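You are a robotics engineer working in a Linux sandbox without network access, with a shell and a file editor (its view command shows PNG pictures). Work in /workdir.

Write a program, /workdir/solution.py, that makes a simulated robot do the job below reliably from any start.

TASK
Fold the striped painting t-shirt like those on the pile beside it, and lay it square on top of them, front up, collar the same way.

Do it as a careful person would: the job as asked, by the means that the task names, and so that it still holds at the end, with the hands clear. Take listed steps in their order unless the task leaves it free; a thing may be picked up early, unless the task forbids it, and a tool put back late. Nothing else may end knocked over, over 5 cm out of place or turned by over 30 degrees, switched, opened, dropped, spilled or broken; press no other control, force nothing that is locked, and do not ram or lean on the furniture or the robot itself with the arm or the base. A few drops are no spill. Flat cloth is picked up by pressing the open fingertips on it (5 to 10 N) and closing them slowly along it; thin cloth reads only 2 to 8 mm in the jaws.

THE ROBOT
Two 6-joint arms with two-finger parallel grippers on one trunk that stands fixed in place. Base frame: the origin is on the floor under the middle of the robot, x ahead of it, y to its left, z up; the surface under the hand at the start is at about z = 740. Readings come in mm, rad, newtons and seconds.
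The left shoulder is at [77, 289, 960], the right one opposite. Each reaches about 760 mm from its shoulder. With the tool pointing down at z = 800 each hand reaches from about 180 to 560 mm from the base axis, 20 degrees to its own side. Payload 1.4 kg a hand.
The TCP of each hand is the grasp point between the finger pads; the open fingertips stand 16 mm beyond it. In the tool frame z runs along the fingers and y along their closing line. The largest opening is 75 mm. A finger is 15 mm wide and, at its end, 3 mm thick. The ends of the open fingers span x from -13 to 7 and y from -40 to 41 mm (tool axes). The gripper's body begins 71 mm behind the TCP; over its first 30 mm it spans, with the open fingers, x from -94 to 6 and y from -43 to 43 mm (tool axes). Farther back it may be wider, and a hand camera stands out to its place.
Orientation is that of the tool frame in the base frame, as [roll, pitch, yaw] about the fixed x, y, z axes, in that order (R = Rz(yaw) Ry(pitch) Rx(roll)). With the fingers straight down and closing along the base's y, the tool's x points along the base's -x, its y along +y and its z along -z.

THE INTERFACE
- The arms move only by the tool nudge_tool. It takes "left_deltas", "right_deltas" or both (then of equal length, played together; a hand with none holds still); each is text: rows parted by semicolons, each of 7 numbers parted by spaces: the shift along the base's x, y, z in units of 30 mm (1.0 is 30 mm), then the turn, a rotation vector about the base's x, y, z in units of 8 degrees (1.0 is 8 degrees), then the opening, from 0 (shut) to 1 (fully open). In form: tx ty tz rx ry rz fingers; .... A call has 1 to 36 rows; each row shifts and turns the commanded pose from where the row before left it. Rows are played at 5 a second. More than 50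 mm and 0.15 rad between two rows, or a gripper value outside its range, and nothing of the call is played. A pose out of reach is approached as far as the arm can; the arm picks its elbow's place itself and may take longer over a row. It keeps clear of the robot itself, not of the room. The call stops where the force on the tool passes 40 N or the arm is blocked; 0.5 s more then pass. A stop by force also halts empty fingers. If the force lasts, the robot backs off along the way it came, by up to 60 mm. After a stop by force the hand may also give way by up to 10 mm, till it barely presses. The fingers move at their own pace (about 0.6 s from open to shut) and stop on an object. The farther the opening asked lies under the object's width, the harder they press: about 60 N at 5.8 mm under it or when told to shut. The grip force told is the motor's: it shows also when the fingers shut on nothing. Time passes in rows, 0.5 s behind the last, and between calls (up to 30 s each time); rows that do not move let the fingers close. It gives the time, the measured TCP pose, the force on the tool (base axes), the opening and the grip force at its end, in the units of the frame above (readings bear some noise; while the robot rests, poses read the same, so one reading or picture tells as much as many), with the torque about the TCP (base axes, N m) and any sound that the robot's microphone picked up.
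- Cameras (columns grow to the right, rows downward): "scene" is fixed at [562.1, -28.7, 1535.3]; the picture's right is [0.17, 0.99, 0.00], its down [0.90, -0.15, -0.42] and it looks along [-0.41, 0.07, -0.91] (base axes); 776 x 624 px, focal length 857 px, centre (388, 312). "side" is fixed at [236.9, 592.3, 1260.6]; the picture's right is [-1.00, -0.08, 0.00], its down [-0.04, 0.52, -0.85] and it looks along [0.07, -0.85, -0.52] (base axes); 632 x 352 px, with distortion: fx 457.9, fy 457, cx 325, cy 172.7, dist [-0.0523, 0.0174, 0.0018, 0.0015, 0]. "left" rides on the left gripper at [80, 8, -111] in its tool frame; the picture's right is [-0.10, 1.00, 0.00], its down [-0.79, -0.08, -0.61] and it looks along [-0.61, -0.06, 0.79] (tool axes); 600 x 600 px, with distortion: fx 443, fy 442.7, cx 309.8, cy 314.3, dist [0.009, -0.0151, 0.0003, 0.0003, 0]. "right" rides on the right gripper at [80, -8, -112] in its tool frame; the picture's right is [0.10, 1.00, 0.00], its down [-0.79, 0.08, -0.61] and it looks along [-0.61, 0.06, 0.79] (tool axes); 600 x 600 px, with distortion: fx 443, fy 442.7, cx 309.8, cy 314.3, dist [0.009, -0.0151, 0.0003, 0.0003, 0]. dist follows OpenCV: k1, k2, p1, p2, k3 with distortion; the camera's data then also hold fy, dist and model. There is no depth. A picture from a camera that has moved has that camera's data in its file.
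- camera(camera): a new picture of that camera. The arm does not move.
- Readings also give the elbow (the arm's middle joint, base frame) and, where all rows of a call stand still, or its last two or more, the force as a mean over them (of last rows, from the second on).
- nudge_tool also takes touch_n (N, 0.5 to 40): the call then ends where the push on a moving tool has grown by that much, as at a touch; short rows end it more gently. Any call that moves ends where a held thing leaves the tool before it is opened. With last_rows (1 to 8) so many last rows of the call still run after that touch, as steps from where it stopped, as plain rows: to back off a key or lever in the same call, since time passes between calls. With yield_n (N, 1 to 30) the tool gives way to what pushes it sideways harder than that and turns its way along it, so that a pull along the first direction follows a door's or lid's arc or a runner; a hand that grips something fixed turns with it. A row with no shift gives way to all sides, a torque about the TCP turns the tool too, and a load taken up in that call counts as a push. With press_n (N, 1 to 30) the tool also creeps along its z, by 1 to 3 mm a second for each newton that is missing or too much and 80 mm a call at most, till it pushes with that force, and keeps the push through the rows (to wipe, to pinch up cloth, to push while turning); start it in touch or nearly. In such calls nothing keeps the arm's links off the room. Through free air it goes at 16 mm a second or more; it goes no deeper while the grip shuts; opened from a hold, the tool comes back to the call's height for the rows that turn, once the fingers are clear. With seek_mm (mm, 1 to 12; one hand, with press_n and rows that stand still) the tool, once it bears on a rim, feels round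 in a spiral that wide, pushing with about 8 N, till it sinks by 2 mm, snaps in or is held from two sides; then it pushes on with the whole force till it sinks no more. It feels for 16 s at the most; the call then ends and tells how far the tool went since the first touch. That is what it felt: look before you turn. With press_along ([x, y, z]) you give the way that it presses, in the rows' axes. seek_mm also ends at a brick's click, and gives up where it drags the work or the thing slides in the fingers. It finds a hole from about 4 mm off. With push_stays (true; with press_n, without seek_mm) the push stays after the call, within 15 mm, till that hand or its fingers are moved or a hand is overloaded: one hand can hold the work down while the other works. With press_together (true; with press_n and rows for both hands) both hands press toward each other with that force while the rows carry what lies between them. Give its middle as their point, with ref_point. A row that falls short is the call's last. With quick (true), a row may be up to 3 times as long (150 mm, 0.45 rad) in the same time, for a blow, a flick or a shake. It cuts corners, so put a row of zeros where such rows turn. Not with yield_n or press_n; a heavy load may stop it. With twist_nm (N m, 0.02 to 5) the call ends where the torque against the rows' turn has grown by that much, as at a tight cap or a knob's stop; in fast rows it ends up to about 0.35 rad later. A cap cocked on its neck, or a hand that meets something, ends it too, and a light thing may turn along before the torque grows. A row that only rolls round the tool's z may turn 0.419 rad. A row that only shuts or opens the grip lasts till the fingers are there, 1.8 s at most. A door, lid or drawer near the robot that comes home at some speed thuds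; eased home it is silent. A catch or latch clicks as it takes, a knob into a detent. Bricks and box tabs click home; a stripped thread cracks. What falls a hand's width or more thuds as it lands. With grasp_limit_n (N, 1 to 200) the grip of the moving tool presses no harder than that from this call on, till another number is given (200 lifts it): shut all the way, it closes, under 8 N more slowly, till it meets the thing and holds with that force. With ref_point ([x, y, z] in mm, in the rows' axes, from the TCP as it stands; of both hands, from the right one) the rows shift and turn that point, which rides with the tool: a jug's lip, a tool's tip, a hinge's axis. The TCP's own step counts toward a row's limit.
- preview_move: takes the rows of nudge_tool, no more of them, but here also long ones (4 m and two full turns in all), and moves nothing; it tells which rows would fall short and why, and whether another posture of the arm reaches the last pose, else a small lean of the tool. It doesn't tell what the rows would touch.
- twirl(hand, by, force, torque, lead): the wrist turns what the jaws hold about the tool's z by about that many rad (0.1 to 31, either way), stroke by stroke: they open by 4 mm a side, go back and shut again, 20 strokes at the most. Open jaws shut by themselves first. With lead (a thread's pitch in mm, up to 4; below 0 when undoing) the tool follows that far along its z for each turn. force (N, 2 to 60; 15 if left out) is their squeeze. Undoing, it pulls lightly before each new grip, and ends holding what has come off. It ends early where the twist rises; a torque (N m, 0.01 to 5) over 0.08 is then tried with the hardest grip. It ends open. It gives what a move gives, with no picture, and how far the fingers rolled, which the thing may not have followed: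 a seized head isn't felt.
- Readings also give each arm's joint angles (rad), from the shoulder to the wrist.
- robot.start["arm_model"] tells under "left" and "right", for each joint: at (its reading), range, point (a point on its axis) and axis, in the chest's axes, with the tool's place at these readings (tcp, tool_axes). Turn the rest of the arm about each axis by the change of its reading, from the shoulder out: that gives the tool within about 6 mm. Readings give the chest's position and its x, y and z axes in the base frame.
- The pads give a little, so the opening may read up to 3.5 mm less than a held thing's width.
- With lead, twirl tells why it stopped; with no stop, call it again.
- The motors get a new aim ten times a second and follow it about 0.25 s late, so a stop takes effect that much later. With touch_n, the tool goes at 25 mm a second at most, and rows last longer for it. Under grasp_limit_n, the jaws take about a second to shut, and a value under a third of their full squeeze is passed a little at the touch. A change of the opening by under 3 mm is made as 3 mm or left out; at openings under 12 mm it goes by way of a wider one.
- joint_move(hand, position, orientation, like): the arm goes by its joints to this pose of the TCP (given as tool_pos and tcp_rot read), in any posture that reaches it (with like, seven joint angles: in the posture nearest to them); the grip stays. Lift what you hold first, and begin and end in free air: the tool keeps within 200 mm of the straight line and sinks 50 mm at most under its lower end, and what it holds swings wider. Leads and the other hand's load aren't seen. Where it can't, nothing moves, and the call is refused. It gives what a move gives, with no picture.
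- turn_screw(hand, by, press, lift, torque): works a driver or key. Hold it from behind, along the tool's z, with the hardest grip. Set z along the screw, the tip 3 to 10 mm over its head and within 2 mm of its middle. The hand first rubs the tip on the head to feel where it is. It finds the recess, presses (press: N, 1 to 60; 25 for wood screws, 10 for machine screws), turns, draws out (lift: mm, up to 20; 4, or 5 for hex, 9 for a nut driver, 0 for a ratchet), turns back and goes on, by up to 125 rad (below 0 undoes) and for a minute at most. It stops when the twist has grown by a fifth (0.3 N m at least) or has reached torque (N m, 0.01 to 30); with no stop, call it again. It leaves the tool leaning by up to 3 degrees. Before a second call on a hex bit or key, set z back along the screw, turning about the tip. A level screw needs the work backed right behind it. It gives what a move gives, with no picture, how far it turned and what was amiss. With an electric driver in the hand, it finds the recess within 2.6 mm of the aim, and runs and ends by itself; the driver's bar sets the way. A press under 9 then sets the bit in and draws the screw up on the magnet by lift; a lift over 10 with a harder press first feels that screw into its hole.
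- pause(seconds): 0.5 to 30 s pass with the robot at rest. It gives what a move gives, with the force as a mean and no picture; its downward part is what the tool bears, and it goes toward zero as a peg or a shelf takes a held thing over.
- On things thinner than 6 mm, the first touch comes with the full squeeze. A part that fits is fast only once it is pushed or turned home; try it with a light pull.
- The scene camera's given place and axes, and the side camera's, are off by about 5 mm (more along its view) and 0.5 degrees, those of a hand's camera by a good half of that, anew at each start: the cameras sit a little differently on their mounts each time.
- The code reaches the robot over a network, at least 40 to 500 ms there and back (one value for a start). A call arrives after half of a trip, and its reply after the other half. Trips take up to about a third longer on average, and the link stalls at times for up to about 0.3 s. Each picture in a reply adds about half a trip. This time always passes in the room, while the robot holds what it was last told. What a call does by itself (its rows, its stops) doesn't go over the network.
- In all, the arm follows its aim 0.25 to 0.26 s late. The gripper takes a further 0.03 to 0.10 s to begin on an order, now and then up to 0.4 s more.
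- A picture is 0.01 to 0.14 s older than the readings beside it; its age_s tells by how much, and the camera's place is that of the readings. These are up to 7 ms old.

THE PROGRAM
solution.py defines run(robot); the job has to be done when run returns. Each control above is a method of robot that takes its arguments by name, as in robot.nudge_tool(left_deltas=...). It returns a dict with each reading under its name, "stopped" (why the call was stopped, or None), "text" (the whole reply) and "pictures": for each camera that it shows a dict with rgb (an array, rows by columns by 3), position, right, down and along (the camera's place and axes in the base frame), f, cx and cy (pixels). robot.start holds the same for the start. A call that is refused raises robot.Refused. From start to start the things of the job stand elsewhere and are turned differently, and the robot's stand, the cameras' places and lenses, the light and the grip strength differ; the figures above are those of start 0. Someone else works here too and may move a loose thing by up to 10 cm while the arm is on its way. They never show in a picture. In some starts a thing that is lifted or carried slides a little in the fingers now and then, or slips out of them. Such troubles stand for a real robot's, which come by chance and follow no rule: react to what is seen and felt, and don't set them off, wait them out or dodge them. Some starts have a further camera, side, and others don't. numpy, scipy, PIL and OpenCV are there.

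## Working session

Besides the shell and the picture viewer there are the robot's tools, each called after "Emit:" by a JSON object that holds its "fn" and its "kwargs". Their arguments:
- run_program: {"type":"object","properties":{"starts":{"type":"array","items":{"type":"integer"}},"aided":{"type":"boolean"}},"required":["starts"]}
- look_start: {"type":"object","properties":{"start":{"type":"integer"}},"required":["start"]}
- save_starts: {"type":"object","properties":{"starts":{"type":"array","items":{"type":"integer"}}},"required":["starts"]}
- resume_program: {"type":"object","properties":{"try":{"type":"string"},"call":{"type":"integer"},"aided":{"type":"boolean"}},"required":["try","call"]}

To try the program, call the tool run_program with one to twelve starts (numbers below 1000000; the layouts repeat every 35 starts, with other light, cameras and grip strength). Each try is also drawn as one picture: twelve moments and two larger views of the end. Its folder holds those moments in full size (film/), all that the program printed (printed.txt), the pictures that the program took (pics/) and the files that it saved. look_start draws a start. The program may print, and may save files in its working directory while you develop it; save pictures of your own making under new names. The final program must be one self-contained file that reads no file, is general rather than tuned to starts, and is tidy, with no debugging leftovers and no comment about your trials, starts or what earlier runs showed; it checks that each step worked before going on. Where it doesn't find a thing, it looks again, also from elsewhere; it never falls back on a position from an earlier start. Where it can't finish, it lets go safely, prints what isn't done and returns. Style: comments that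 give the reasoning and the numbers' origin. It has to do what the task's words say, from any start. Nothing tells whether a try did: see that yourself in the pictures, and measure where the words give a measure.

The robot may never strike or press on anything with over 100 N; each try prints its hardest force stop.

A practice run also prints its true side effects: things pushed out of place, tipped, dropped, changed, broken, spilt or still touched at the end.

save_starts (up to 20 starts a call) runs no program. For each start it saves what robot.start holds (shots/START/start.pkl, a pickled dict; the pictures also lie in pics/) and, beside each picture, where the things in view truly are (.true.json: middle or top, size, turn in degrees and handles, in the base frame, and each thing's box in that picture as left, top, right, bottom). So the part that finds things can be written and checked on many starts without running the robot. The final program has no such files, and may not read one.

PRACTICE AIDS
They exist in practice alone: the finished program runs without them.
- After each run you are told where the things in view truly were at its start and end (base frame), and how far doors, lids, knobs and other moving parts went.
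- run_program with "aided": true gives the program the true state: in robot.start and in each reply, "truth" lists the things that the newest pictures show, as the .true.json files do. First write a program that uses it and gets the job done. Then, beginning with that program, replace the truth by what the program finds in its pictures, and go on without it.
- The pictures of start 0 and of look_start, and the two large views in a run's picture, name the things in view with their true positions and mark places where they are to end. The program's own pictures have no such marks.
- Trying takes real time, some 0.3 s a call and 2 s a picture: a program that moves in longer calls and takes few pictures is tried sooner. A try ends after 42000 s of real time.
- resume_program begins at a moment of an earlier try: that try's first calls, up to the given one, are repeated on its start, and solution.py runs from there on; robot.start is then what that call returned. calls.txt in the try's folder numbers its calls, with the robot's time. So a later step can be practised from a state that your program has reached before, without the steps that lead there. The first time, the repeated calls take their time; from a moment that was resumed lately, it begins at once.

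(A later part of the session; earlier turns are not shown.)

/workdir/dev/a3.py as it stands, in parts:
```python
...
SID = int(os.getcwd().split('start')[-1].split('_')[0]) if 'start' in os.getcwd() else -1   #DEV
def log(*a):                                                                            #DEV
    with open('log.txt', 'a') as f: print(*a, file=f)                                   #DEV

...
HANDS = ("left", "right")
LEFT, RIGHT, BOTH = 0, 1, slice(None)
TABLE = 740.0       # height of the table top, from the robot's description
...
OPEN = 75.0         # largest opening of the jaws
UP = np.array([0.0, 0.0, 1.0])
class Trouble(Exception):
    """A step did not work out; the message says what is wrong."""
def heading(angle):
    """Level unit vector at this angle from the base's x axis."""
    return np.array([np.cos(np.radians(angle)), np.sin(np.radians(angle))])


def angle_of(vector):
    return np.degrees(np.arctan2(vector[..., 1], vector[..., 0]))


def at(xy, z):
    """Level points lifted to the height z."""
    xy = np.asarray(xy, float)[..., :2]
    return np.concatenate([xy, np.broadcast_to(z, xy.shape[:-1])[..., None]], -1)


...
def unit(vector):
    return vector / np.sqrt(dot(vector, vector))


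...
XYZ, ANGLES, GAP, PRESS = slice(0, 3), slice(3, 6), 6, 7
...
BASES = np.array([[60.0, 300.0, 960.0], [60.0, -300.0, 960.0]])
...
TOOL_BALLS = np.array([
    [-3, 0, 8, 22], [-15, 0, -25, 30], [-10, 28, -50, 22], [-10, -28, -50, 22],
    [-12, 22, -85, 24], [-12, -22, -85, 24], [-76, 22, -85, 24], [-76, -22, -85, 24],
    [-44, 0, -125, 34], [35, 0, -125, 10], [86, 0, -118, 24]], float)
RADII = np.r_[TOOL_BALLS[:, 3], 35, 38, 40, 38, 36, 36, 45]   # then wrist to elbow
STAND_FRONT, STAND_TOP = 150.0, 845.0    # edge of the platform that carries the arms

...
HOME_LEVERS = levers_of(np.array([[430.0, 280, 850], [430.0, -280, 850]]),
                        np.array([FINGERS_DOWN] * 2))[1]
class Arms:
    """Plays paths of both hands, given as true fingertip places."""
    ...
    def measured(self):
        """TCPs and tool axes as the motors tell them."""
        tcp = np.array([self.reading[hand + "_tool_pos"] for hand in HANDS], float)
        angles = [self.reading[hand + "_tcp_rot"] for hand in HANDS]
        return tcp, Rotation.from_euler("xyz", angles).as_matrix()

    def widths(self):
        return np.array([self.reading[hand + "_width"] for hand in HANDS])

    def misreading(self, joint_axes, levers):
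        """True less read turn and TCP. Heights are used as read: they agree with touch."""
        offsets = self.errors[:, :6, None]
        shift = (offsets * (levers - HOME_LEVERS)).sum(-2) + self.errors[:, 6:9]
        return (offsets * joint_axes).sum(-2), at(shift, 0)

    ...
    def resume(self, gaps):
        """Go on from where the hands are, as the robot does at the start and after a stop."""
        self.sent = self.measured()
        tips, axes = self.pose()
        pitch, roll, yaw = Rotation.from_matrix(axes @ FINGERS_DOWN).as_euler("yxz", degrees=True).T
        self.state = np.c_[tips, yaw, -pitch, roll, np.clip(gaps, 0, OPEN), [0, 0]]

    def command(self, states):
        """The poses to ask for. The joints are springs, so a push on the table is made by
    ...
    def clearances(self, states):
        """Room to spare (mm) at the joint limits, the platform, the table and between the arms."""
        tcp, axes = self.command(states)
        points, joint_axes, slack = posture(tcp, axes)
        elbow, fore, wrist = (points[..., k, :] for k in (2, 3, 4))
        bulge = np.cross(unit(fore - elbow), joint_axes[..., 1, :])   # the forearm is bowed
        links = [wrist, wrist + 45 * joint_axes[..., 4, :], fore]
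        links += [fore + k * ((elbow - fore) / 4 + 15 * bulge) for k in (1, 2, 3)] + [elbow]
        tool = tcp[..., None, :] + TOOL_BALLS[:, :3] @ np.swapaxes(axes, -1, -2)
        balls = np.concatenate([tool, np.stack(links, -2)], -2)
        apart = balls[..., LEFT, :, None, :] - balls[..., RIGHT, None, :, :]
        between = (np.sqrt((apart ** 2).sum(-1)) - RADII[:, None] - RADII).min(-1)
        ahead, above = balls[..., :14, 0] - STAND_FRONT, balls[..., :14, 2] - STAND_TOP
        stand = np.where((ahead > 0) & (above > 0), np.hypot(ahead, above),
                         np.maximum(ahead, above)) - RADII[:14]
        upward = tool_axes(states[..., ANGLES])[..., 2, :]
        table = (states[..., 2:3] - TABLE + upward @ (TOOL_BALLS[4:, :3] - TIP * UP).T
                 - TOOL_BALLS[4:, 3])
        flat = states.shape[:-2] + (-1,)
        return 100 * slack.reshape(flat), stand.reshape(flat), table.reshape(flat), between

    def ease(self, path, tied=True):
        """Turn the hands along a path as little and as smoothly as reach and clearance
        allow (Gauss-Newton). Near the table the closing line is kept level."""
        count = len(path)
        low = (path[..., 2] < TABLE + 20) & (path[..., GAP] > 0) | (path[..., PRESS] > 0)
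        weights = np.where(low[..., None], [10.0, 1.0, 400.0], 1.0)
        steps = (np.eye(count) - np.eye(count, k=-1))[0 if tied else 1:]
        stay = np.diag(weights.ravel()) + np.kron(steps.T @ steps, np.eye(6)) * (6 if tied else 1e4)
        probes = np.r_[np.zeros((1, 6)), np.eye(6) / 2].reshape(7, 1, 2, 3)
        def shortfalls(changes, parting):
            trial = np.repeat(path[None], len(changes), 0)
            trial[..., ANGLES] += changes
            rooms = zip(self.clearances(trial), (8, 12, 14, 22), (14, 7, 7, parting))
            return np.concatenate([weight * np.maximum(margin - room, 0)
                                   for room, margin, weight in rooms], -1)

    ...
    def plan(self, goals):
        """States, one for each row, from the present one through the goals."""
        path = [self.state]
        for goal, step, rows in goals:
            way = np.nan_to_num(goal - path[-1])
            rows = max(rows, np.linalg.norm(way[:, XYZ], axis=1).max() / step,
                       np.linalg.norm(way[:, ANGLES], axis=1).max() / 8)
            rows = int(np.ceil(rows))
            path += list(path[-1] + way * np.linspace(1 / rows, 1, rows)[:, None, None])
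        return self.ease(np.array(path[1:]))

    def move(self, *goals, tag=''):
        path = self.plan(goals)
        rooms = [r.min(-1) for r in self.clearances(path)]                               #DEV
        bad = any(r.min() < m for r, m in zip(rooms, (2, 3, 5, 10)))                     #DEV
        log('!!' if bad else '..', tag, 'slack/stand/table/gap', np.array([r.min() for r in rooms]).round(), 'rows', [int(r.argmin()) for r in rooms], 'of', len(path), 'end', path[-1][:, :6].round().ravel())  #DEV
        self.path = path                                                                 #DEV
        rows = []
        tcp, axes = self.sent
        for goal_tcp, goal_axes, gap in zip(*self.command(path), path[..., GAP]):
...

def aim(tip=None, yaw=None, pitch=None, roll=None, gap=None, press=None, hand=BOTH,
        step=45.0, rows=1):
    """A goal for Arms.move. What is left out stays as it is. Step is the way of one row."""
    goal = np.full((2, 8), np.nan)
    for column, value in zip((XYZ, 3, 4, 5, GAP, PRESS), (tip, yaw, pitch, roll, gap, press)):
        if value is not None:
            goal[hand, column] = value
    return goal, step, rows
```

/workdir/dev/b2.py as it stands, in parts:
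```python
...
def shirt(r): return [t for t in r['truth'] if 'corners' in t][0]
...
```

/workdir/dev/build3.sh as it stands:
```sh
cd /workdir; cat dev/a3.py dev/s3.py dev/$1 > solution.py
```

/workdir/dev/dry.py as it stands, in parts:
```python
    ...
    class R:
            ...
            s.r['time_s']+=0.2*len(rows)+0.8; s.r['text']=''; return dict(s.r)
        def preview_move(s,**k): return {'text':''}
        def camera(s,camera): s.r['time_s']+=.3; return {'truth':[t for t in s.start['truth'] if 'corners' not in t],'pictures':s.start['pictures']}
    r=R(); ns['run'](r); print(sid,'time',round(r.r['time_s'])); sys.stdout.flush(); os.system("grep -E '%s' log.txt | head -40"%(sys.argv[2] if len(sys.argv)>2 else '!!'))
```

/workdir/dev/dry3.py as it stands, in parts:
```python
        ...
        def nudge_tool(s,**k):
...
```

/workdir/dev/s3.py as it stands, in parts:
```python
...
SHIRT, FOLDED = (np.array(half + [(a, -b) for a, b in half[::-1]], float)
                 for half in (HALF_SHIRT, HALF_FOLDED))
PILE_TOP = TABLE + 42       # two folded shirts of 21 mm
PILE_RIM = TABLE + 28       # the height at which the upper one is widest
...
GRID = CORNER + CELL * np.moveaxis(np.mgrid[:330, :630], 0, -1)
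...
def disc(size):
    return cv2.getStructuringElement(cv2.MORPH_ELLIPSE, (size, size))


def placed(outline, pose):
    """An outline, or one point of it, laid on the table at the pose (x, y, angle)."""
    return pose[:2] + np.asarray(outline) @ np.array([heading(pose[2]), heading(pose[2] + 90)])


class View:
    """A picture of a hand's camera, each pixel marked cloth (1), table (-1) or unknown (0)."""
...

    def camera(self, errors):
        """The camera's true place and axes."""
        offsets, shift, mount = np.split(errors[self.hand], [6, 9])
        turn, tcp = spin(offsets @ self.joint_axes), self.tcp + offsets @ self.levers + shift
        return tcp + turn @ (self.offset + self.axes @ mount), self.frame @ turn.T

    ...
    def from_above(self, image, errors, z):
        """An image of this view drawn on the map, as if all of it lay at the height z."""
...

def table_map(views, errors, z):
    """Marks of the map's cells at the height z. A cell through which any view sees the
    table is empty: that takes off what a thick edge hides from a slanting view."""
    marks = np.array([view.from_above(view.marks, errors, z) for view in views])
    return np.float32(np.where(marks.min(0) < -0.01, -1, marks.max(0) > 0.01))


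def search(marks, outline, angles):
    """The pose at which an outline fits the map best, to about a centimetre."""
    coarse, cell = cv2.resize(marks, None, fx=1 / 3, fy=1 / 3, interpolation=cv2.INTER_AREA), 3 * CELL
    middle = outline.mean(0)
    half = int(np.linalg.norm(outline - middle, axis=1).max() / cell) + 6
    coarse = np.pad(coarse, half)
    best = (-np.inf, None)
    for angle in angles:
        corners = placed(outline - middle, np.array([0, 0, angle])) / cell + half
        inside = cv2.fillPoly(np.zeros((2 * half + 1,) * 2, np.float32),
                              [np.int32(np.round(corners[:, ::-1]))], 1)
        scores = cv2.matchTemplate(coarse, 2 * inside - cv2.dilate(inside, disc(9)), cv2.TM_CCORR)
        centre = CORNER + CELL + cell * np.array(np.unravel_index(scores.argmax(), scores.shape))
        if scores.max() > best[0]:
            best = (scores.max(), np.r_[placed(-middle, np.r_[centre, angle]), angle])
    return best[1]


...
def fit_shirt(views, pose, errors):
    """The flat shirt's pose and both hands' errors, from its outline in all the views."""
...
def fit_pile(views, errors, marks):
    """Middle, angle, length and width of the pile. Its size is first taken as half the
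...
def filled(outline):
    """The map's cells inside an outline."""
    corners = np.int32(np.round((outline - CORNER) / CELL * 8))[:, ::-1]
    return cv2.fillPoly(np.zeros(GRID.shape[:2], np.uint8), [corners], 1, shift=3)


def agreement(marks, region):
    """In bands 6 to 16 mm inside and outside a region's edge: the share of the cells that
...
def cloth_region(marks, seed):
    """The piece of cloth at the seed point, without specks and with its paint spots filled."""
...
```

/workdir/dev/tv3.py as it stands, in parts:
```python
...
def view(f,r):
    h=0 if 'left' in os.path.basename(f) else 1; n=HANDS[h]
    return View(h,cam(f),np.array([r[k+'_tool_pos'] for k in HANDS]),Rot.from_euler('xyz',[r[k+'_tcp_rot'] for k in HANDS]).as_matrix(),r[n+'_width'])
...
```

View /tmp/a.png

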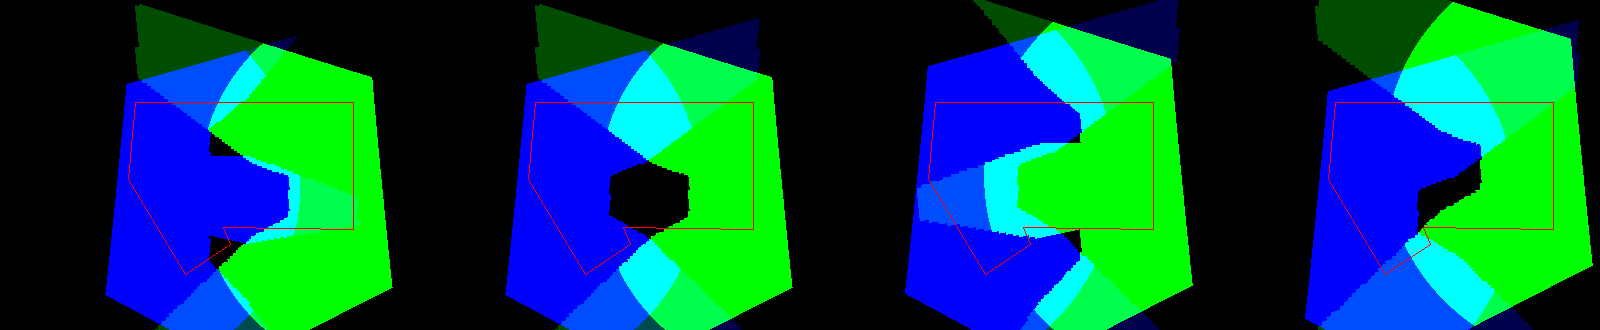

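```bash
cd /workdir; cp dev/a3.py dev/a3_012.py; cp dev/s3.py dev/s3_012.py; python3 - <<'E'
s=open('dev/a3.py').read()
def rep(a,b):
    global s
    assert a in s,a
    s=s.replace(a,b)
rep("RADII = np.r_[TOOL_BALLS[:, 3], 35, 38, 40, 38, 36, 36, 45]   # then wrist to elbow","RADII = np.r_[TOOL_BALLS[:, 3], 38, 36, 44, 38, 36, 40, 56, 47, 42]   # then up the arm")
rep("150.0, 845.0","155.0, 850.0")
rep('''"""True less read turn and TCP. Heights are used as read: they agree with touch."""''','''"""True less read turn and TCP. Pictures tell little of a plain shift in height."""''')
rep('''        shift = (offsets * (levers - HOME_LEVERS)).sum(-2) + self.errors[:, 6:9]
        return (offsets * joint_axes).sum(-2), at(shift, 0)''','''        shift = (offsets * (levers - HOME_LEVERS)).sum(-2) + at(self.errors[:, 6:9], 0)
        return (offsets * joint_axes).sum(-2), shift''')
rep("elbow, fore, wrist = (points[..., k, :] for k in (2, 3, 4))","shoulder, elbow, fore, wrist = (points[..., k, :] for k in (1, 2, 3, 4))")
rep("wrist + 45 * joint_axes","wrist + 66 * joint_axes")
rep("for k in (1, 2, 3)] + [elbow]","for k in (1, 2, 3)]\n        links += [elbow + k * (shoulder - elbow) / 4 for k in (0, 1, 2)]")
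rep("def ease(self, path, tied=True):","def ease(self, path, tied=True, spare=0):")
rep("(8, 12, 14, 22)","(8, 12 + spare, 14, 16 + spare)")
rep("        return self.ease(np.array(path[1:]))","        return np.array(path[1:])")
a=s.index("    def move(self"); b=s.index("def aim(")
s=s[:a]+'''    def rows_for(self, path, split=True):
        """A path as rows of nudge_tool: (row, hand, 7 numbers)."""
        rows = []
        tcp, axes = self.sent
        for goal_tcp, goal_axes, gap in zip(*self.command(path), path[..., GAP]):
            shift = goal_tcp - tcp
            turn = Rotation.from_matrix(goal_axes @ np.swapaxes(axes, 1, 2)).as_rotvec()
            # A row may be 50 mm and 0.15 rad long; its units are 30 mm and 8 degrees.
            parts = 1 + split * int(max(np.linalg.norm(shift, axis=1).max() / 49.5,
                                        np.linalg.norm(turn, axis=1).max() / 0.148))
            rows += [np.c_[shift / 30 / parts, np.degrees(turn) / 8 / parts,
                           np.clip(gap / OPEN, 0, 1)]] * parts
            tcp, axes = goal_tcp, goal_axes
        return np.array(rows)

    def move(self, *goals, tag=''):
        """Go through the goals. Where room is tight the robot's own preview has the last
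        word, and the path is eased again with more to spare if it objects."""
        for spare in (0, 10, 22):
            path = self.ease(self.plan(goals), spare=spare)
            _, stand, _, between = self.clearances(path)
            if min(stand.min(), between.min()) > 35:
                break
            sparse = self.rows_for(path[::-1 - len(path) // 36][::-1], split=False)
            text = self.robot.preview_move(**as_text(sparse))["text"]
            if "fall short" not in text:
                break
            log('   PREVIEW', spare, text[:400])                                         #DEV
        rooms = [r.min(-1) for r in self.clearances(path)]                               #DEV
        bad = any(r.min() < m for r, m in zip(rooms, (2, 3, 5, 8)))                      #DEV
        log('!!' if bad else '..', tag, 'slack/stand/table/gap', np.array([r.min() for r in rooms]).round(), 'rows', [int(r.argmin()) for r in rooms], 'of', len(path), 'end', path[-1][:, :6].round().ravel())  #DEV
        rows = self.rows_for(path)
        for first in range(0, len(rows), 36):
            part = rows[first:first + 36]
            t0 = time.time()                                                             #DEV
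            self.reading = self.robot.nudge_tool(**as_text(part))
            r = self.reading; ex = [l for l in r['text'].split('\\n') if l and not l.startswith(('time_s', 'left_', 'right_', 'chest', 'left joints', 'right joints', 'stops so'))]  #DEV
            log('[%s] rows %d t=%.1f real %.0f' % (tag, len(part), r['time_s'], time.time() - t0), r['stopped'] or '', ex or '')   #DEV
            if self.reading["stopped"] or "out of reach" in self.reading["text"]:
                self.resume(part[-1, :, GAP] * OPEN)
                log('     tips', self.pose()[0].ravel(), 'w', self.widths())                #DEV
                raise Trouble("a move was stopped: %s" % (self.reading["stopped"] or "out of reach"))
        self.sent, self.state = self.command(path[-1]), path[-1]
        log('     off', (self.pose()[0] - self.state[:, XYZ]).ravel(), 'F', r['left_contact_force'], r['right_contact_force'], 'w', self.widths())   #DEV


def as_text(rows):
    return {hand + "_deltas": ";".join(" ".join("%.4f" % x for x in row) for row in rows[:, k])
            for k, hand in enumerate(HANDS)}


'''+s[b:]
open('dev/a3.py','w').write(s)
s=open('dev/s3.py').read()
a=s.index("def table_map"); b=s.index("def search")
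s=s[:a]+'''def table_map(views, errors, z):
    """Marks of the map's cells at the height z. A cell through which a view sees the table
    is empty: that takes off what a thick edge hides. Views flatter than 45 degrees are
    inexact, so they only fill the gaps."""
    def merged(marks):
        return np.float32(np.where(marks.min(0) < -0.01, -1, marks.max(0) > 0.01))

    marks = np.array([view.from_above(view.marks, errors, z) for view in views])
    eyes = [view.camera(errors)[0] for view in views]
    steep = merged(marks * [np.linalg.norm(GRID - eye[:2], axis=2) < eye[2] - z for eye in eyes])
    return np.where(steep != 0, steep, merged(marks))


'''+s[b:]
s+='''
class Shape:
    """The partly folded shirt from above. Its own axes go by the first fold, its far edge:
    across, away from the robot, and along, to the left."""

    def __init__(self, region):
        points = GRID[region > 0]
        ys = np.arange(points[:, 1].min() + 45, points[:, 1].max() - 45, 8)
        far = [points[abs(points[:, 1] - y) < 3, 0].max() for y in ys]
        self.angle = -np.degrees(np.arctan(np.polyfit(ys, far, 1)[0]))
        self.axes = np.array([heading(self.angle), heading(self.angle + 90)])
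        self.across, self.along = self.axes
        self.points = points @ self.axes.T
        self.ends = np.array([self.points[:, 1].min(), self.points[:, 1].max()])

    def sides(self, along):
        """The near and the far edge at this place along the shirt."""
        across = self.points[abs(self.points[:, 1] - along) < 12, 0]
        return np.array([across.min(), across.max()])

    def corners(self, end):
        """The near and the far corner at the right (0) or left (1) end, in its own axes.
        Corners are rounded, so the side is taken 60 mm and the end 14 mm away from them."""
        outward = 2 * end - 1
        sides = self.sides(self.ends[end] - 60 * outward)
        return np.c_[sides, [outward * (outward * self.points[abs(self.points[:, 0] - x) < 5, 1]).max()
                             for x in sides + [14, -14]]]

'''
open('dev/s3.py','w').write(s)
s=open('dev/dry3.py').read()
s=s.replace("        def camera(s","        def preview_move(s,**k): return {'text':''}\n        def camera(s")
open('dev/dry3.py','w').write(s)
E
cat > dev/f2.py <<'E'
DRY = globals().get('DRY', False)
def V(*a): return np.array(a, float)
def snap(arms, hands=(LEFT, RIGHT)):
    tcps, axes = arms.measured()
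    return [View(k, arms.robot.camera(camera=HANDS[k])["pictures"][HANDS[k]], tcps, axes, arms.widths()[k]) for k in hands]
def pics(arms, *cs):
    for c in cs:
        try: arms.robot.camera(camera=c)
        except arms.robot.Refused: pass
NTOP = [0]
def savetop(arms, views, z, name, region=None, dots=()):
    W = np.array([v.from_above(cv2.erode(np.float32(v.marks != 0), disc(3)) + .002, arms.errors, z) for v in views])
    W = W / np.array([1 + (np.linalg.norm(GRID - v.camera(arms.errors)[0][:2], axis=2) / 200) ** 6 for v in views])
    im = (np.array([v.from_above(v.rgb, arms.errors, z) for v in views]) * W[..., None]).sum(0) / (W.sum(0)[..., None] + 1e-12)
    im = cv2.resize(np.uint8(np.clip(im, 0, 255)), None, fx=2, fy=2, interpolation=cv2.INTER_CUBIC)
    if region is not None: cv2.drawContours(im, [2 * c for c in cv2.findContours(region, 0, 1)[0]], -1, (0, 255, 0), 1)
    NTOP[0] += 1; cv2.imwrite('top%d_%s.png' % (NTOP[0], name), im[::-1, ::-1, ::-1])
    pickle.dump((arms.errors, [(v.hand, v.tcp, v.axes) for v in views]), open('top%d.pkl' % NTOP[0], 'wb'))
def look(arms, y=30, x=410, gaps=(OPEN,)):
    views = []
    for gap in gaps:
        arms.move(aim([[x, y + 205, 1000], [x, y - 205, 1000]], [-90, 90], 0, 0, gap, 0), tag='look'); views += snap(arms)
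    return views
def cloth(arms, seed, z, name, fake, y=40):
    views = look(arms, y, 440, (0, OPEN)); pics(arms, 'scene', 'side')
    region = filled(V(*fake)) if DRY else cloth_region(table_map(views, arms.errors, z), V(*seed))
    savetop(arms, views, z + 4, name, region); s = Shape(region)
    log('    SHAPE', name, 'angle %.1f' % s.angle, 'ends', s.ends, 'corners', s.corners(0).ravel(), s.corners(1).ravel(), 'widths', np.array([np.ptp(s.sides(a)) for a in np.linspace(*s.ends + [25, -50], 5)]))
    return s
def pile_views(arms, ys):
    views = []
    for y in ys:
        arms.move(aim([370, y, 1050], 90, -20, 0, OPEN, hand=RIGHT), tag='see pile'); views += snap(arms, [RIGHT])
    return views
def see_pile(arms, ys, name, limit):
    views = pile_views(arms, ys)
    if DRY: return V(PILE0[0], PILE0[1] if name == 'pile' else ys[0] + 30, 0, 229, 189)
    marks = table_map(views, arms.errors, PILE_RIM); marks[GRID[..., 1] > limit] = 0
    pile = fit_pile(views, arms.errors, marks); region = filled(placed(FOLDED * pile[3:], pile))
    log('    PILE', pile, 100 * V(*agreement(marks, region))); savetop(arms, views, PILE_RIM + 10, name, region)
    return pile
def pinch(arms, spots, yaw, pitch, gap, force, shift=0, z=TABLE, via=(), hover=None, least=1):
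    shift = shift + np.zeros((2, 2))
    states = np.array([aim(at(p, h), yaw, pitch, 0, gap, f)[0] for p, h, f in ((spots, z + 45, 0), (spots, z, force), (spots + shift, z, force))])
    angles = arms.ease(states, tied=False)[1, :, ANGLES]; log('    pinch', spots.ravel(), angles.ravel())
    lean = np.sin(np.radians(angles[:, 1])); z = z + 1 + np.maximum(7 * lean, -16 * lean)
    lead = (5 - 14 * np.maximum(lean, 0))[:, None] * unit(spots - BASES[:, :2])
    arms.move(*via, aim(at(spots + lead, z + 45), *angles.T, gap), tag='hover')
    views = snap(arms)
    if hover: spots = hover(views)
    todo = np.array([0, 1])
    for more in (0, 3, 5):
        p, h, s = (spots + lead)[todo], z[todo], shift[todo]; H = dict(hand=todo)
        again = [aim(at(p, h), gap=gap, press=3, rows=3, **H), aim(at(p, h + 16), gap=gap + 2 * more, press=0, rows=2, **H)] if more else []
        arms.move(*again, aim(at(p, h + 16), **H), aim(at(p, h), press=force + more, rows=3, **H), aim(), aim(at(p + s, h), gap=0, rows=6, **H), aim(), tag='pinch')
        pics(arms, 'left', 'right'); todo = np.flatnonzero(arms.widths() < least)
        if not len(todo): break
        log('    RETRY', todo)
    if arms.widths().min() < 1: raise Trouble('pinch missed')
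    return spots + shift
def edge_pinch(arms, edges, inward, gap, out, force, yaw, pitch, **kw):
    return pinch(arms, edges + inward * (gap / 2 - out), yaw, pitch, gap, force, shift=inward * 0.4 * gap, **kw)
def release(arms, sweep=0, gap=30, up=70):
    tips = arms.state[:, XYZ] + at(sweep + np.zeros((2, 2)), 0); pics(arms, 'scene', 'left', 'right')
    arms.move(aim(gap=gap), aim(tips, step=14), aim(tips + up * UP), tag='release')
def pair(middle, z, angle, span):
    return at(middle + np.outer([.5, -.5], span * heading(angle)), z)
def calibrate(arms):
    views = look(arms)
    pose = TRUE if DRY else search(table_map(views, arms.errors, TABLE + 2), SHIRT, range(-180, 180, 6))
    arms.move(aim([[390, 10, 900], [520, -130, 880]], [-45, 45], [25, 15], 0), tag='cal'); views += snap(arms)
    arms.move(aim([[400, 190, 950], [400, -130, 950]], [-20, 20], 0, 0), aim([[540, 210, 880], [350, 60, 900]], [-45, 30], [15, 20], 0), tag='cal'); views += snap(arms)
    if not DRY:
        pose, arms.errors = fit_shirt(views, pose, arms.errors)
        log('    shirt', pose, [np.round(100 * V(*agreement(table_map([v], arms.errors, TABLE + 2), filled(placed(SHIRT, pose))))) for v in views], np.degrees(arms.errors[:, :6]))
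    return views, pose
def R1(arms, views, pose, gap, force, y, dx, line=99):
    a1 = next(a for a in range(385, 200, -5) if np.linalg.norm(placed((a, line), pose) - BASES[LEFT, :2]) < 618)
    grips = [(a1, line), (30, line)]; span = a1 - 30 + 2; yaw0 = pose[2] + V(-10, 25); y -= (385 - a1) / 2; x0 = 262 + dx; xe = 556 + dx - (gap - 36) / 2; log('    far grip', a1, 'dx', dx)
    def refit(new):
        if DRY: return spots
        p, arms.errors = fit_shirt(views + new, pose, arms.errors)
        log('    shirt', p, [np.round(100 * V(*agreement(table_map([v], arms.errors, TABLE + 2), filled(placed(SHIRT, p))))) for v in views + new], np.degrees(arms.errors[:, :6]))
        savetop(arms, views + new, TABLE + 2, 'flat', filled(placed(SHIRT, p)))
        return placed(grips, p)
    spots = placed(grips, pose)
    spots = pinch(arms, spots, yaw0, [0, 0], gap, force, hover=refit, via=[aim(at(spots + [[0, 50], [30, -70]], 850), yaw0, 0, 0, gap)], least=2.4)
    m = spots.mean(0); a0 = pose[2]; yaw0 = arms.state[:, 3]; L = line + 166 - (gap / 2 - 4)
    def P(m, z, a=90, **kw):
        f = (a - a0) / (90 - a0); return aim(pair(V(*m), z, a, span), yaw0 * (1 - f) + V(60, 90) * f, 0 if z > 800 or f > .5 else None, 0, press=0, **{'step': 38, **kw})
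    T = [P(m, 785, a0, rows=2), P(m - [0, 50], 850, a0 + 20), P((m + [380, 20]) / 2, 910, (a0 + 80) / 2), P([380, 40], 970, 60), P([250 + dx, y], 1085), P([225 + dx, y], 1092), aim(), P([x0, y], TABLE + L + 12)]
    T += [P([x0 + d, y], TABLE + h) for d, h in lay(L, xe - x0 - L - 5, .5)] + [P([xe, y], 762)]
    arms.move(*T, tag='R1'); release(arms, gap=26)
def lay(L, drag, mu=.7):
    out = []
    for f in (.06, .15, .26, .38, .5, .66):
        a = mu * f * L; s = L - f * L; out.append((f * L + a * np.arcsinh(s / a) + drag * min(1, f / .5), np.hypot(s, a) - a))
    return out
def S3(arms, gap, out, sweep, y, dx, W=184):
    s = cloth(arms, (480, 40), 746, 'R1', np.array([(577, -207), (577, 213), (430, 235), (230, 110), (290, 38), (325, 53), (325, -207)]) + [dx, y], y)
    (near, end), (far, _) = s.corners(0); score = s.points @ [-1, .25]; cuff = s.points[score > score.max() - 3].mean(0)
    e = np.array([cuff, (near, end + 13)]); n = s.across; yaw = s.angle + V(-90, 90)
    fold = V(s.sides(cuff[1])[1], far) - e[:, 0] - W + [3, -3]; e = e @ s.axes; log('    edges', e.ravel(), 'fold', fold)
    E = edge_pinch(arms, e, n, gap, out, 7, yaw, 0, via=[aim(at(e + 30 * n, 860), yaw, 0, 0, gap)])
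    way = 2 * fold - 2 * (gap - out)
    arms.move(*[aim(at(E + np.outer(t * way, n), TABLE + V(18, 14) + h * .36 * way), press=0, step=25) for t, h in ((.03, .35), (.25, .85), (.5, 1), (.78, .65), (1, 0))], tag='S3')
    release(arms, n * sweep)
def S4(arms, B, gap, out, sweep, zrel, y, dx, lift):
    s = cloth(arms, (490, 40), 748, 'S3', np.array([(577, -207), (577, 213), (490, 240), (393, 213), (393, -207)]) + [dx, y], y)
    d = -s.along if B else s.along; c = s.corners(B); c[:, 1] = c[:, 1].mean(); e = (c[::-1] if B else c) @ s.axes
    yaw = s.angle + (V(-40, 35) if B else V(-35, 40)); yaw1 = s.angle + (V(-40, -10) if B else V(10, 40)); inward = heading(yaw + 90).T; inward *= np.sign(inward @ d)[:, None]
    pitch = [8, 24] if B else [24, 8]; side = np.array([[0, 0], [-30, -110]] if B else [[-30, 110], [0, 0]])
    E = edge_pinch(arms, e, inward, gap, out, 8, yaw, pitch, z=TABLE + 1, via=[aim(at(e + side, 860), yaw, pitch, 0, gap)], least=1.5)
    E += np.outer(E.mean(0) @ d - E @ d, d); length = np.ptp(s.ends)
    held = (gap - out) * abs(inward @ d).mean() + abs(s.ends[B] - c[0, 1]); free = length - held; q = np.arange(50, free - 5); a = .5 * (free - q); i = np.argmin(abs(np.hypot(q, a) - a - lift))
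    reach = free - q[i] + a[i] * np.arcsinh(q[i] / a[i]) + 22 - 15; way = reach - held + (28 if B else -28); log('    S4 length %.0f held %.0f reach %.0f' % (length, held, reach), 'other end at', E.mean(0) + d * reach, 'land', E.mean(0) + d * way)
    Q = lambda t, z, f, **kw: aim(at(E + d * t, z), yaw * (1 - f) + yaw1 * f, [12, 32] if B else [32, 12], 0, press=0, **{'step': 30, **kw})
    arms.move(Q(2, 785, 0, rows=2), Q(-8, 900, .15), Q(-15, TABLE + lift, .3), tag='slide'); pics(arms, 'scene', 'side', 'left', 'right')
    arms.move(Q(way - 135, 905, .7), Q(way - 60, 830, 1), Q(way, zrel, 1), tag='S4'); release(arms, d * sweep)
    return E.mean(0) + d * (reach - 100)
def push(arms, pile, y1, lean=0):
    s = np.sign(y1 - pile[1]); x = pile[0] + 5; y0 = pile[1] - s * (pile[4] / 2 + 34); e = y1 - s * (pile[4] / 2 + 7); R = dict(hand=RIGHT)
    arms.move(aim([x, y0, 900], -90 * s, 0, 0, OPEN, **R), aim([x, y0, 800], pitch=-lean, **R), aim([x, y0, 750], rows=3, **R),
              aim([x, e, 750], step=22, **R), aim([x, e - s * 20, 752], **R), aim([x, e - s * 25, 860], **R), tag='push')
def result(arms, pile, name):
    views = pile_views(arms, [pile[1] + 70, pile[1] - 30, pile[1] - 110])
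    if DRY: return
    region = cloth_region(table_map(views, arms.errors, PILE_TOP + 8), pile[:2]); P = (GRID[region > 0] - pile[:2]) @ np.array([heading(pile[2]), heading(pile[2] + 90)]).T
    log('    RESULT', name, P.min(0) + pile[3:] / 2, P.max(0) - pile[3:] / 2); savetop(arms, views, PILE_TOP + 20, name, filled(placed(FOLDED * pile[3:], pile)))
def carry(arms, B, mid, home, gap, out, force, sweep, yaws, yawe):
    n = V(1, 0); d = V(0, -1 if B else 1); end = 1 - B
    s = cloth(arms, mid, 754, 'S4', [mid + n * 92 - d * 110, mid + n * 92 + d * 90, mid + d * 115, mid - n * 92 + d * 90, mid - n * 92 - d * 110], y=mid[1])
    n, d = s.across, s.along * d[1]; py = min(-185, s.ends[0] + (s.points.mean(0) @ s.axes)[1] - s.points[:, 1].mean() - 120); arms.move(aim([330, 300, 1000], -30, hand=LEFT), tag='aside')
    push(arms, home, py); pile = see_pile(arms, [py - 30], 'pile2', py + 105); yaw = s.angle + V(*yaws)
    c = s.corners(end); c[:, 1] = c[:, 1].mean(); e = c[::-1] @ s.axes; pitch = [10, 28]
    via = [aim([[420, 200, 950], [330, -150, 950]], yaw, pitch, 0), aim(at(e + [[0, 0], [-30, -110]], 860), yaw, pitch, 0, gap)]
    diag = np.array([-d - n, -d + n]) * .707; line = heading(yaw + 90).T; line *= np.sign(line @ -d)[:, None]; plow = (line * diag).sum(1) > .5
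    spots = np.where(plow[:, None], e + line * (gap / 2 - out) + np.array([-n, n]) * 14 * (abs(line @ n) < .4)[:, None], e + diag * (gap / 2 - out / 2))
    E = pinch(arms, spots, yaw, pitch, gap, force, shift=line * .4 * gap * plow[:, None], z=TABLE + 2, via=via, least=2.4)
    m = E.mean(0); span = np.linalg.norm(E[0] - E[1]); a0 = angle_of(E[0] - E[1]); a1 = pile[2] + 90; L, back = abs(m @ s.along - s.ends)[::1 if end else -1]
    aside = m @ n - s.sides(s.ends.mean()).mean()
    log('    corners', e.ravel(), 'span,L,back,aside', V(span, L, back, aside), 'plow', plow); yaw = arms.state[:, 3]; pit = arms.state[:, 4]; w = heading(pile[2])
    def Q(m, z, f=1, **kw): return aim(pair(V(*m), z, a0 + (a1 - a0) * f, span), yaw * (1 - f) + V(*yawe) * f, pit * (1 - f), 0, press=0, **{'step': 30, **kw})
    goal = pile[:2] + w * ((L - back) / 2) + aside * heading(a1); first = goal - w * (L - 8); hang = PILE_TOP + L + 35
    arms.move(Q(m, 785, 0, rows=2), Q(m - d * 45, 880, 0), Q(m - d * 100, 960, .15), Q((m + first) / 2 + [20, 0], hang, .55), Q(first + w * 30, hang), Q(first, hang - 10), tag='hang'); pics(arms, 'scene', 'side')
    arms.move(Q(first, PILE_TOP + L), *[Q(first + w * t, PILE_TOP + h + 10, step=26) for t, h in lay(L, -12, .6)[1:5]], Q(goal, PILE_TOP + 24, step=26), tag='laypile')
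    release(arms, w * sweep, gap=34)
    arms.move(aim([300, 100, 950], -30, 0, 0, hand=LEFT), aim([300, 300, 1000], -30, 0, 0, hand=LEFT), tag='aside'); result(arms, pile, 'done'); pics(arms, 'scene', 'side')
    arms.move(aim([pile[0], py - 150, 850], 90, 25, 0, hand=RIGHT), tag='sideview'); pics(arms, 'right')
    arms.move(aim([pile[0], py - 100, 930], 90, 0, 0, hand=RIGHT), tag='up')
    push(arms, pile, home[1], 15); result(arms, home, 'back'); pics(arms, 'scene', 'side')
ST = [1, 2, 7, 8, 13, 22, 18, 19, 10, 9, 25, 14]
def run(robot):
    arms = Arms(robot); k = ST.index(SID) if SID in ST else SID % 12; B = k % 2; j = k // 2
    try:
        views, pose = calibrate(arms)
        arms.move(aim([400, 250, 1000], -45, 0, 0, hand=LEFT), tag='aside'); home = see_pile(arms, [-300, -470], 'pile', -190)
        dx = max(0, min(placed(SHIRT, pose)[:, 0].min(), home[0] - home[3] / 2) - 258)
        v1 = [(44, 8), (50, 8), (44, 10)][j % 3]; v3 = [(44, 10, 0), (36, 10, 25)][j % 2]; y = 22 if B else 32
        v4 = [(50, 10, 0, 772), (50, 10, 25, 772), (44, 10, 0, 782)][j % 3]
        v5 = ([(60, 8, 10, 0, (-45, 45), (35, 90)), (50, 8, 10, 25, (-45, 45), (20, 70))] if B else
              [(60, 8, 10, 35, (-45, 45), (50, 45)), (50, 8, 10, 30, (-40, 30), (50, 55))])[j % 2]
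        log('VARIANT', 'B' if B else 'A', v1, v3, v4, v5)
        R1(arms, views, pose, *v1, y, dx); S3(arms, *v3, y, dx); mid = S4(arms, B, *v4, y, dx, 240 if B else 252); carry(arms, B, mid, home, *v5)
    except Trouble as e: log('FAILED', e); pics(arms, 'scene', 'side', 'left', 'right')
E
bash dev/build3.sh f2.py; (python3 dev/dry3.py 1,2,7,8,13,22 '!!|FAILED|  pinch|far grip' > /tmp/d1.txt 2>&1 &  python3 dev/dry3.py 18,19,10,9,25,14 '!!|FAILED|  pinch|far grip' > /tmp/d2.txt 2>&1; wait); cat /tmp/d1.txt /tmp/d2.txt | cut -c1-200
```

```text
numpy/_core/fromnumeric.py:3860: RuntimeWarning: Mean of empty slice.
  return _methods._mean(a, axis=axis, dtype=dtype,
numpy/_core/_methods.py:144: RuntimeWarning: invalid value encountered in divide
  ret = ret.dtype.type(ret / rcount)
1 time 153 cpu 5.8
    far grip 385 dx 0
    pinch [563.2  94.1 208.3  88. ] [ -9.3  21.1  -0.   18.7 -23.    0.5]
    pinch [ 243.5  142.   338.  -161. ] [-90.   0.   0.  90.   0.   0.]
    pinch [ 402.6 -161.7  568.4 -162.5] [-35.1  24.9  -0.   39.9  13.9  -0. ]
!! slide slack/stand/table/gap [  7. 114.  77.   5.] rows [8, 0, 0, 7] of 10 end [ 414. -161.  992.  -22.   42.   -8.  556. -161.  992.   44.   29.   -4.]
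    pinch [560.4  84.4 407.6  84.4] [-44.9  17.8   0.   45.   28.    0. ]
2 time 157 cpu 6.3
    far grip 385 dx 0
    pinch [598.5  79.4 249.3 143. ] [-20.7  32.9  -0.   -5.  -11.3   1.1]
    pinch [ 243.5  132.   338.  -171. ] [-90.   0.   0.  90.   0.   0.]
    pinch [568.4 229.5 402.6 228.7] [-40.   11.9   0.   36.6  38.2   0.1]
    pinch [557.6  -1.6 410.4  -1.6] [-44.4  25.9   0.   45.   28.    0. ]
7 time 153 cpu 5.9
    far grip 385 dx 0
    pinch [576.4 226.  228.6 155. ] [ 1.1 21.5 -0.1 64.1  3.9  1.2]
    pinch [ 239.5  142.   334.  -161. ] [-90.   0.   0.  90.   0.   0.]
    pinch [ 402.6 -161.7  568.4 -162.5] [-35.1  24.9  -0.   39.9  13.9  -0. ]
!! slide slack/stand/table/gap [  7. 114.  77.   5.] rows [8, 0, 0, 7] of 10 end [ 414. -161.  992.  -22.   42.   -8.  556. -161.  992.   44.   29.   -4.]
    pinch [565.1  87.  400.5  85.3] [-39.6  18.6   0.   30.   28.    0. ]
8 time 156 cpu 6.0
    far grip 385 dx 0
    pinch [607.5 168.3 252.7 156.4] [-9.2 33.8 -0.1 49.6  5.7  1.2]
    pinch [ 239.5  132.   334.  -171. ] [-90.   0.   0.  90.   0.   0.]
    pinch [568.4 229.5 402.6 228.7] [-40.   11.9   0.   36.6  38.2   0.1]
    pinch [561.2  -5.2 406.8  -5.2] [-44.8  26.7   0.   45.   28.    0. ]
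13 time 154 cpu 6.0
    far grip 385 dx 0
    pinch [601.4 147.5 255.3  68.7] [ 2.6 21.9 -0.  37.8 -3.4  0. ]
    pinch [ 243.5  142.   338.  -161. ] [-90.   0.   0.  90.   0.   0.]
    pinch [ 400.9 -164.2  570.3 -164.8] [-35.2  25.1  -0.   39.8  14.1  -0.1]
    pinch [562.4  86.4 409.6  86.4] [-44.8  18.4   0.   45.   28.    0. ]
22 time 156 cpu 6.1
    far grip 385 dx 0
    pinch [580.1 125.2 226.7 158.7] [-15.6  20.8  -0.  -12.9 -20.5   1.2]
    pinch [ 243.5  132.   338.  -171. ] [-90.   0.   0.  90.   0.   0.]
    pinch [570.3 231.8 400.9 231.2] [-39.9  12.5   0.   36.6  38.5   0.1]
    pinch [559.6  -3.6 412.4  -3.6] [-44.3  26.5   0.1  45.   28.3  -0. ]
numpy/_core/fromnumeric.py:3860: RuntimeWarning: Mean of empty slice.
  return _methods._mean(a, axis=axis, dtype=dtype,
numpy/_core/_methods.py:144: RuntimeWarning: invalid value encountered in divide
  ret = ret.dtype.type(ret / rcount)
18 time 158 cpu 6.1
    far grip 305 dx 0
    pinch [595.1  -0.8 335.6  90.4] [-30.6  36.9  -0.1   6.6  17.7   0.2]
    pinch [ 239.5  142.   334.  -161. ] [-90.   0.   0.  90.   0.   0.]
    pinch [ 402.6 -161.7  568.4 -162.5] [-35.1  24.9  -0.   39.9  13.9  -0. ]
!! slide slack/stand/table/gap [  7. 114.  77.   5.] rows [8, 0, 0, 7] of 10 end [ 414. -161.  992.  -22.   42.   -8.  556. -161.  992.   44.   29.   -4.]
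    pinch [565.1  87.  400.5  85.3] [-39.6  18.6   0.   30.   28.    0. ]
19 time 158 cpu 6.0
    far grip 350 dx 0
    pinch [621.4  44.3 308.2 110.2] [-23.6  41.7  -0.1  12.7   8.7   0.3]
    pinch [ 239.5  132.   334.  -171. ] [-90.   0.   0.  90.   0.   0.]
    pinch [568.4 229.5 402.6 228.7] [-40.   11.9   0.   36.6  38.2   0.1]
    pinch [561.2  -5.2 406.8  -5.2] [-44.8  26.7   0.   45.   28.    0. ]
10 time 157 cpu 6.0
    far grip 355 dx 7.5
    pinch [638.8  86.1 314.5 107.8] [-15.   38.1  -0.1  20.3   4.5   0.2]
    pinch [ 251.5  142.   344.  -161. ] [-90.   0.   0.  90.   0.   0.]
    pinch [ 408.6 -161.7  574.4 -162.5] [-35.2  25.6  -0.   39.8  15.2  -0.1]
    pinch [566.4  84.4 413.6  84.4] [-44.6  19.4   0.   45.   28.1  -0. ]
9 time 155 cpu 5.8
    far grip 365 dx 33.344835213011834
    pinch [664.4 188.1 329.6 198.5] [-12.7  38.8  -0.1  24.5  25.1   0.1]
    pinch [ 277.5  132.   370.  -171. ] [-90.   0.   0.  90.   0.   0.]
    pinch [600.4 229.5 434.6 228.7] [-39.6  18.5   0.   36.   42.1   0. ]
    pinch [589.6  -1.6 442.4  -1.6] [-44.5  32.1   0.   45.   30.5  -0. ]
25 time 157 cpu 6.2
    far grip 385 dx 0
    pinch [613.9 184.8 265.8 254.2] [-20.3  21.4   0.2 -50.8 -25.3   3.8]
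    pinch [ 239.5  142.   334.  -161. ] [-90.   0.   0.  90.   0.   0.]
    pinch [ 400.9 -164.2  570.3 -164.8] [-35.2  25.1  -0.   39.8  14.1  -0.1]
    pinch [567.1  89.  402.5  87.3] [-39.9  18.8   0.   30.   28.    0. ]
14 time 156 cpu 5.8
    far grip 385 dx 0
    pinch [653.8 147.6 303.2 203.5] [-22.2  43.6  -0.1  35.2  21.9   0.8]
    pinch [ 239.5  132.   334.  -171. ] [-90.   0.   0.  90.   0.   0.]
    pinch [570.3 231.8 400.9 231.2] [-39.9  12.5   0.   36.6  38.5   0.1]
    pinch [563.2  -7.2 408.8  -7.2] [-44.8  27.3   0.   45.   28.    0. ]
```

```bash
cd /workdir; python3 - <<'E'
s=open('dev/f2.py').read()
def rep(a,b):
    global s
    assert a in s,a
    s=s.replace(a,b)
rep("z + 45","z + 36"); rep("< 618","< 608")
rep("(V(-40, 35) if B else V(-35, 40))","(V(-42, 48) if B else V(-45, 42))")
rep("Q(-8, 900, .15), Q(-15, TABLE + lift, .3)","Q(-4, 900, 0), Q(-8, TABLE + lift, 0)"); rep("+ 22 - 15","+ 22 - 8")
rep("Q(way - 135, 905, .7)","Q(way - 135, 905, .5)")
rep("y = 22 if B else 32","y = max(5 if B else 32, home[1] + home[4] / 2 + 252)")
open('dev/f2.py','w').write(s)
E
bash dev/build3.sh f2.py; (python3 dev/dry3.py 1,2,7,8,13,22 '!!|FAILED|S4|slide s|hover s' > /tmp/d1.txt 2>/dev/null &  python3 dev/dry3.py 18,19,10,9,25,14 '!!|FAILED|far grip' > /tmp/d2.txt 2>/dev/null; wait); (head -34 /tmp/d1.txt; grep '!!' /tmp/d1.txt; cat /tmp/d2.txt) | grep -v '^\[' | cut -c1-200
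```

```text
1 time 154 cpu 6.1
.. hover slack/stand/table/gap [ 5. 39. 83. 21.] rows [12, 16, 16, 15] of 17 end [563.  94. 779.  -9.  26.  -1. 210.  93. 783.  18. -23.   1.]
.. hover slack/stand/table/gap [ 18.  42. 114.  91.] rows [0, 7, 7, 7] of 8 end [ 247.  139.  777.  -90.    0.    0.  342. -159.  777.   90.    0.    0.]
.. hover slack/stand/table/gap [  7. 122. 103.  24.] rows [7, 8, 10, 10] of 11 end [ 404. -163.  781.  -45.   25.   -0.  570. -162.  780.   43.   16.   -4.]
    S4 length 446 held 29 reach 263 other end at [486.7 114.6] land [486.7  57.6]
.. slide slack/stand/table/gap [  8. 134.  77.  15.] rows [5, 0, 0, 9] of 10 end [ 419. -157.  992.  -47.   44.   -5.  555. -157.  992.   45.   26.   -9.]
.. S4 slack/stand/table/gap [ 6. 93. 65. 14.] rows [4, 11, 11, 4] of 12 end [419.  58. 772.   9.  36.  -3. 555.  58. 772.  42.  32.  -1.]
    SHAPE S4 angle 0.0 ends [-96. 130.] corners [394. -96. 578. -96.] [394. 110. 578. 110.] widths [184. 184. 184. 184. 184.]
.. hover slack/stand/table/gap [  7. 116.  96.  16.] rows [13, 14, 16, 16] of 17 end [563.  94. 781. -45.  22.   3. 409.  93. 782.  45.  28.  -0.]
2 time 159 cpu 6.0
.. hover slack/stand/table/gap [ 7. 63. 72. 15.] rows [7, 18, 18, 15] of 19 end [596.  80. 781. -23.  37.   0. 251. 148. 780.  -6. -11.   2.]
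.. hover slack/stand/table/gap [ 18.  42. 114.  95.] rows [0, 7, 7, 7] of 8 end [ 247.  112.  777.  -90.    0.    0.  343. -187.  777.   90.    0.    0.]
.. hover slack/stand/table/gap [  8. 120.  81.  39.] rows [7, 9, 10, 9] of 11 end [570. 212. 779. -42.  14.   3. 404. 212. 782.  49.  34.   0.]
    S4 length 448 held 50 reach 252 other end at [487.3 -52.5] land [487.3 -30.2]
.. slide slack/stand/table/gap [  7. 136.  66.  15.] rows [8, 0, 0, 5] of 9 end [555. 207. 980. -42.  22.   8. 420. 207. 980.  48.  47.   5.]
.. S4 slack/stand/table/gap [ 7. 95. 67. 15.] rows [11, 11, 11, 4] of 12 end [555. -30. 772. -41.  28.   2. 420. -30. 772. -10.  36.   3.]
    SHAPE S4 angle 0.0 ends [-68. 158.] corners [396. -48. 580. -48.] [396. 158. 580. 158.] widths [184. 184. 184. 184. 184.]
.. hover slack/stand/table/gap [  7. 117.  68.  15.] rows [15, 16, 19, 19] of 20 end [560. -29. 782. -47.  39.   3. 413. -31. 782.  45.  30.   1.]
7 time 153 cpu 5.9
.. hover slack/stand/table/gap [  7.  31. 101.  21.] rows [13, 17, 17, 17] of 18 end [576. 226. 779.   2.  25.  -1. 230. 159. 777.  64.   5.   1.]
.. hover slack/stand/table/gap [ 18.  38. 114.  91.] rows [0, 7, 7, 7] of 8 end [ 243.  139.  777.  -90.    0.    0.  338. -159.  777.   90.    0.    0.]
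.. hover slack/stand/table/gap [  7. 122. 103.  24.] rows [7, 8, 10, 10] of 11 end [ 404. -163.  781.  -45.   25.   -0.  570. -162.  780.   43.   16.   -4.]
    S4 length 446 held 29 reach 263 other end at [486.7 114.6] land [486.7  57.6]
.. slide slack/stand/table/gap [  8. 134.  77.  15.] rows [5, 0, 0, 9] of 10 end [ 419. -157.  992.  -47.   44.   -5.  555. -157.  992.   45.   26.   -9.]
.. S4 slack/stand/table/gap [ 6. 93. 65. 14.] rows [4, 11, 11, 4] of 12 end [419.  58. 772.   9.  36.  -3. 555.  58. 772.  42.  32.  -1.]
    SHAPE S4 angle 0.0 ends [-96. 130.] corners [394. -96. 578. -96.] [394. 110. 578. 110.] widths [184. 184. 184. 184. 184.]
.. hover slack/stand/table/gap [ 7. 95. 96. 22.] rows [14, 15, 17, 17] of 18 end [568.  97. 781. -40.  23.   4. 401.  94. 782.  30.  28.  -0.]
8 time 157 cpu 5.8
.. hover slack/stand/table/gap [ 7. 39. 70. 18.] rows [8, 18, 18, 16] of 19 end [605. 169. 781. -10.  38.   1. 254. 160. 778.  49.   6.   2.]
.. hover slack/stand/table/gap [ 18.  38. 114.  95.] rows [0, 7, 7, 7] of 8 end [ 243.  112.  777.  -90.    0.    0.  339. -187.  777.   90.    0.    0.]
.. hover slack/stand/table/gap [  8. 120.  81.  39.] rows [7, 9, 10, 9] of 11 end [570. 212. 779. -42.  14.   3. 404. 212. 782.  49.  34.   0.]
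18 time 159 cpu 6.1
    far grip 295 dx 0
19 time 157 cpu 6.0
    far grip 340 dx 0
10 time 157 cpu 5.8
    far grip 345 dx 7.5
9 time 155 cpu 5.9
    far grip 355 dx 33.344835213011834
25 time 157 cpu 5.8
    far grip 385 dx 0
14 time 156 cpu 5.6
    far grip 375 dx 0
```

```bash
cd /workdir; python3 - <<'E'
s=open('dev/f2.py').read()
a="arms.move(*again, aim(at(p, h + 16), **H),"
assert a in s
s=s.replace(a,"arms.move(*again, aim(at(p, h + 16), *angles[todo].T, **H),")
open('dev/f2.py','w').write(s)
E
bash dev/build3.sh f2.py; python3 dev/dry3.py 2,19 '!!|FAILED|pinch s' 2>/dev/null | cut -c1-200
```

```text
2 time 158 cpu 6.0
.. pinch slack/stand/table/gap [ 8. 12. 48. 20.] rows [0, 3, 3, 0] of 12 end [596.  80. 745. -21.  32.  -0. 251. 148. 744.  -6. -11.   1.]
.. pinch slack/stand/table/gap [60. 37. 78. 95.] rows [3, 3, 3, 0] of 12 end [ 265.  112.  741.  -90.    0.    0.  360. -187.  741.   90.    0.    0.]
.. pinch slack/stand/table/gap [  8. 114.  45.  27.] rows [0, 3, 3, 0] of 12 end [557. 198. 743. -42.  11.   0. 418. 198. 746.  49.  34.   0.]
.. pinch slack/stand/table/gap [ 11. 112.  56.  16.] rows [1, 4, 12, 0] of 13 end [560. -29. 746. -44.  30.   0. 413. -31. 746.  45.  29.  -0.]
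19 time 158 cpu 5.7
.. pinch slack/stand/table/gap [34. 24. 33. 17.] rows [0, 3, 3, 0] of 12 end [608.  48. 745. -23.  38.  -0. 310. 113. 742.  13.   8.   0.]
.. pinch slack/stand/table/gap [59. 33. 78. 95.] rows [3, 3, 3, 0] of 12 end [ 257.  112.  741.  -90.    0.    0.  353. -187.  741.   90.    0.    0.]
.. pinch slack/stand/table/gap [  8. 114.  45.  27.] rows [0, 3, 3, 0] of 12 end [557. 198. 743. -42.  11.   0. 418. 198. 746.  49.  34.   0.]
.. pinch slack/stand/table/gap [ 11. 110.  54.  16.] rows [1, 4, 12, 0] of 13 end [563. -32. 747. -44.  31.   0. 409. -34. 746.  45.  29.  -0.]
```

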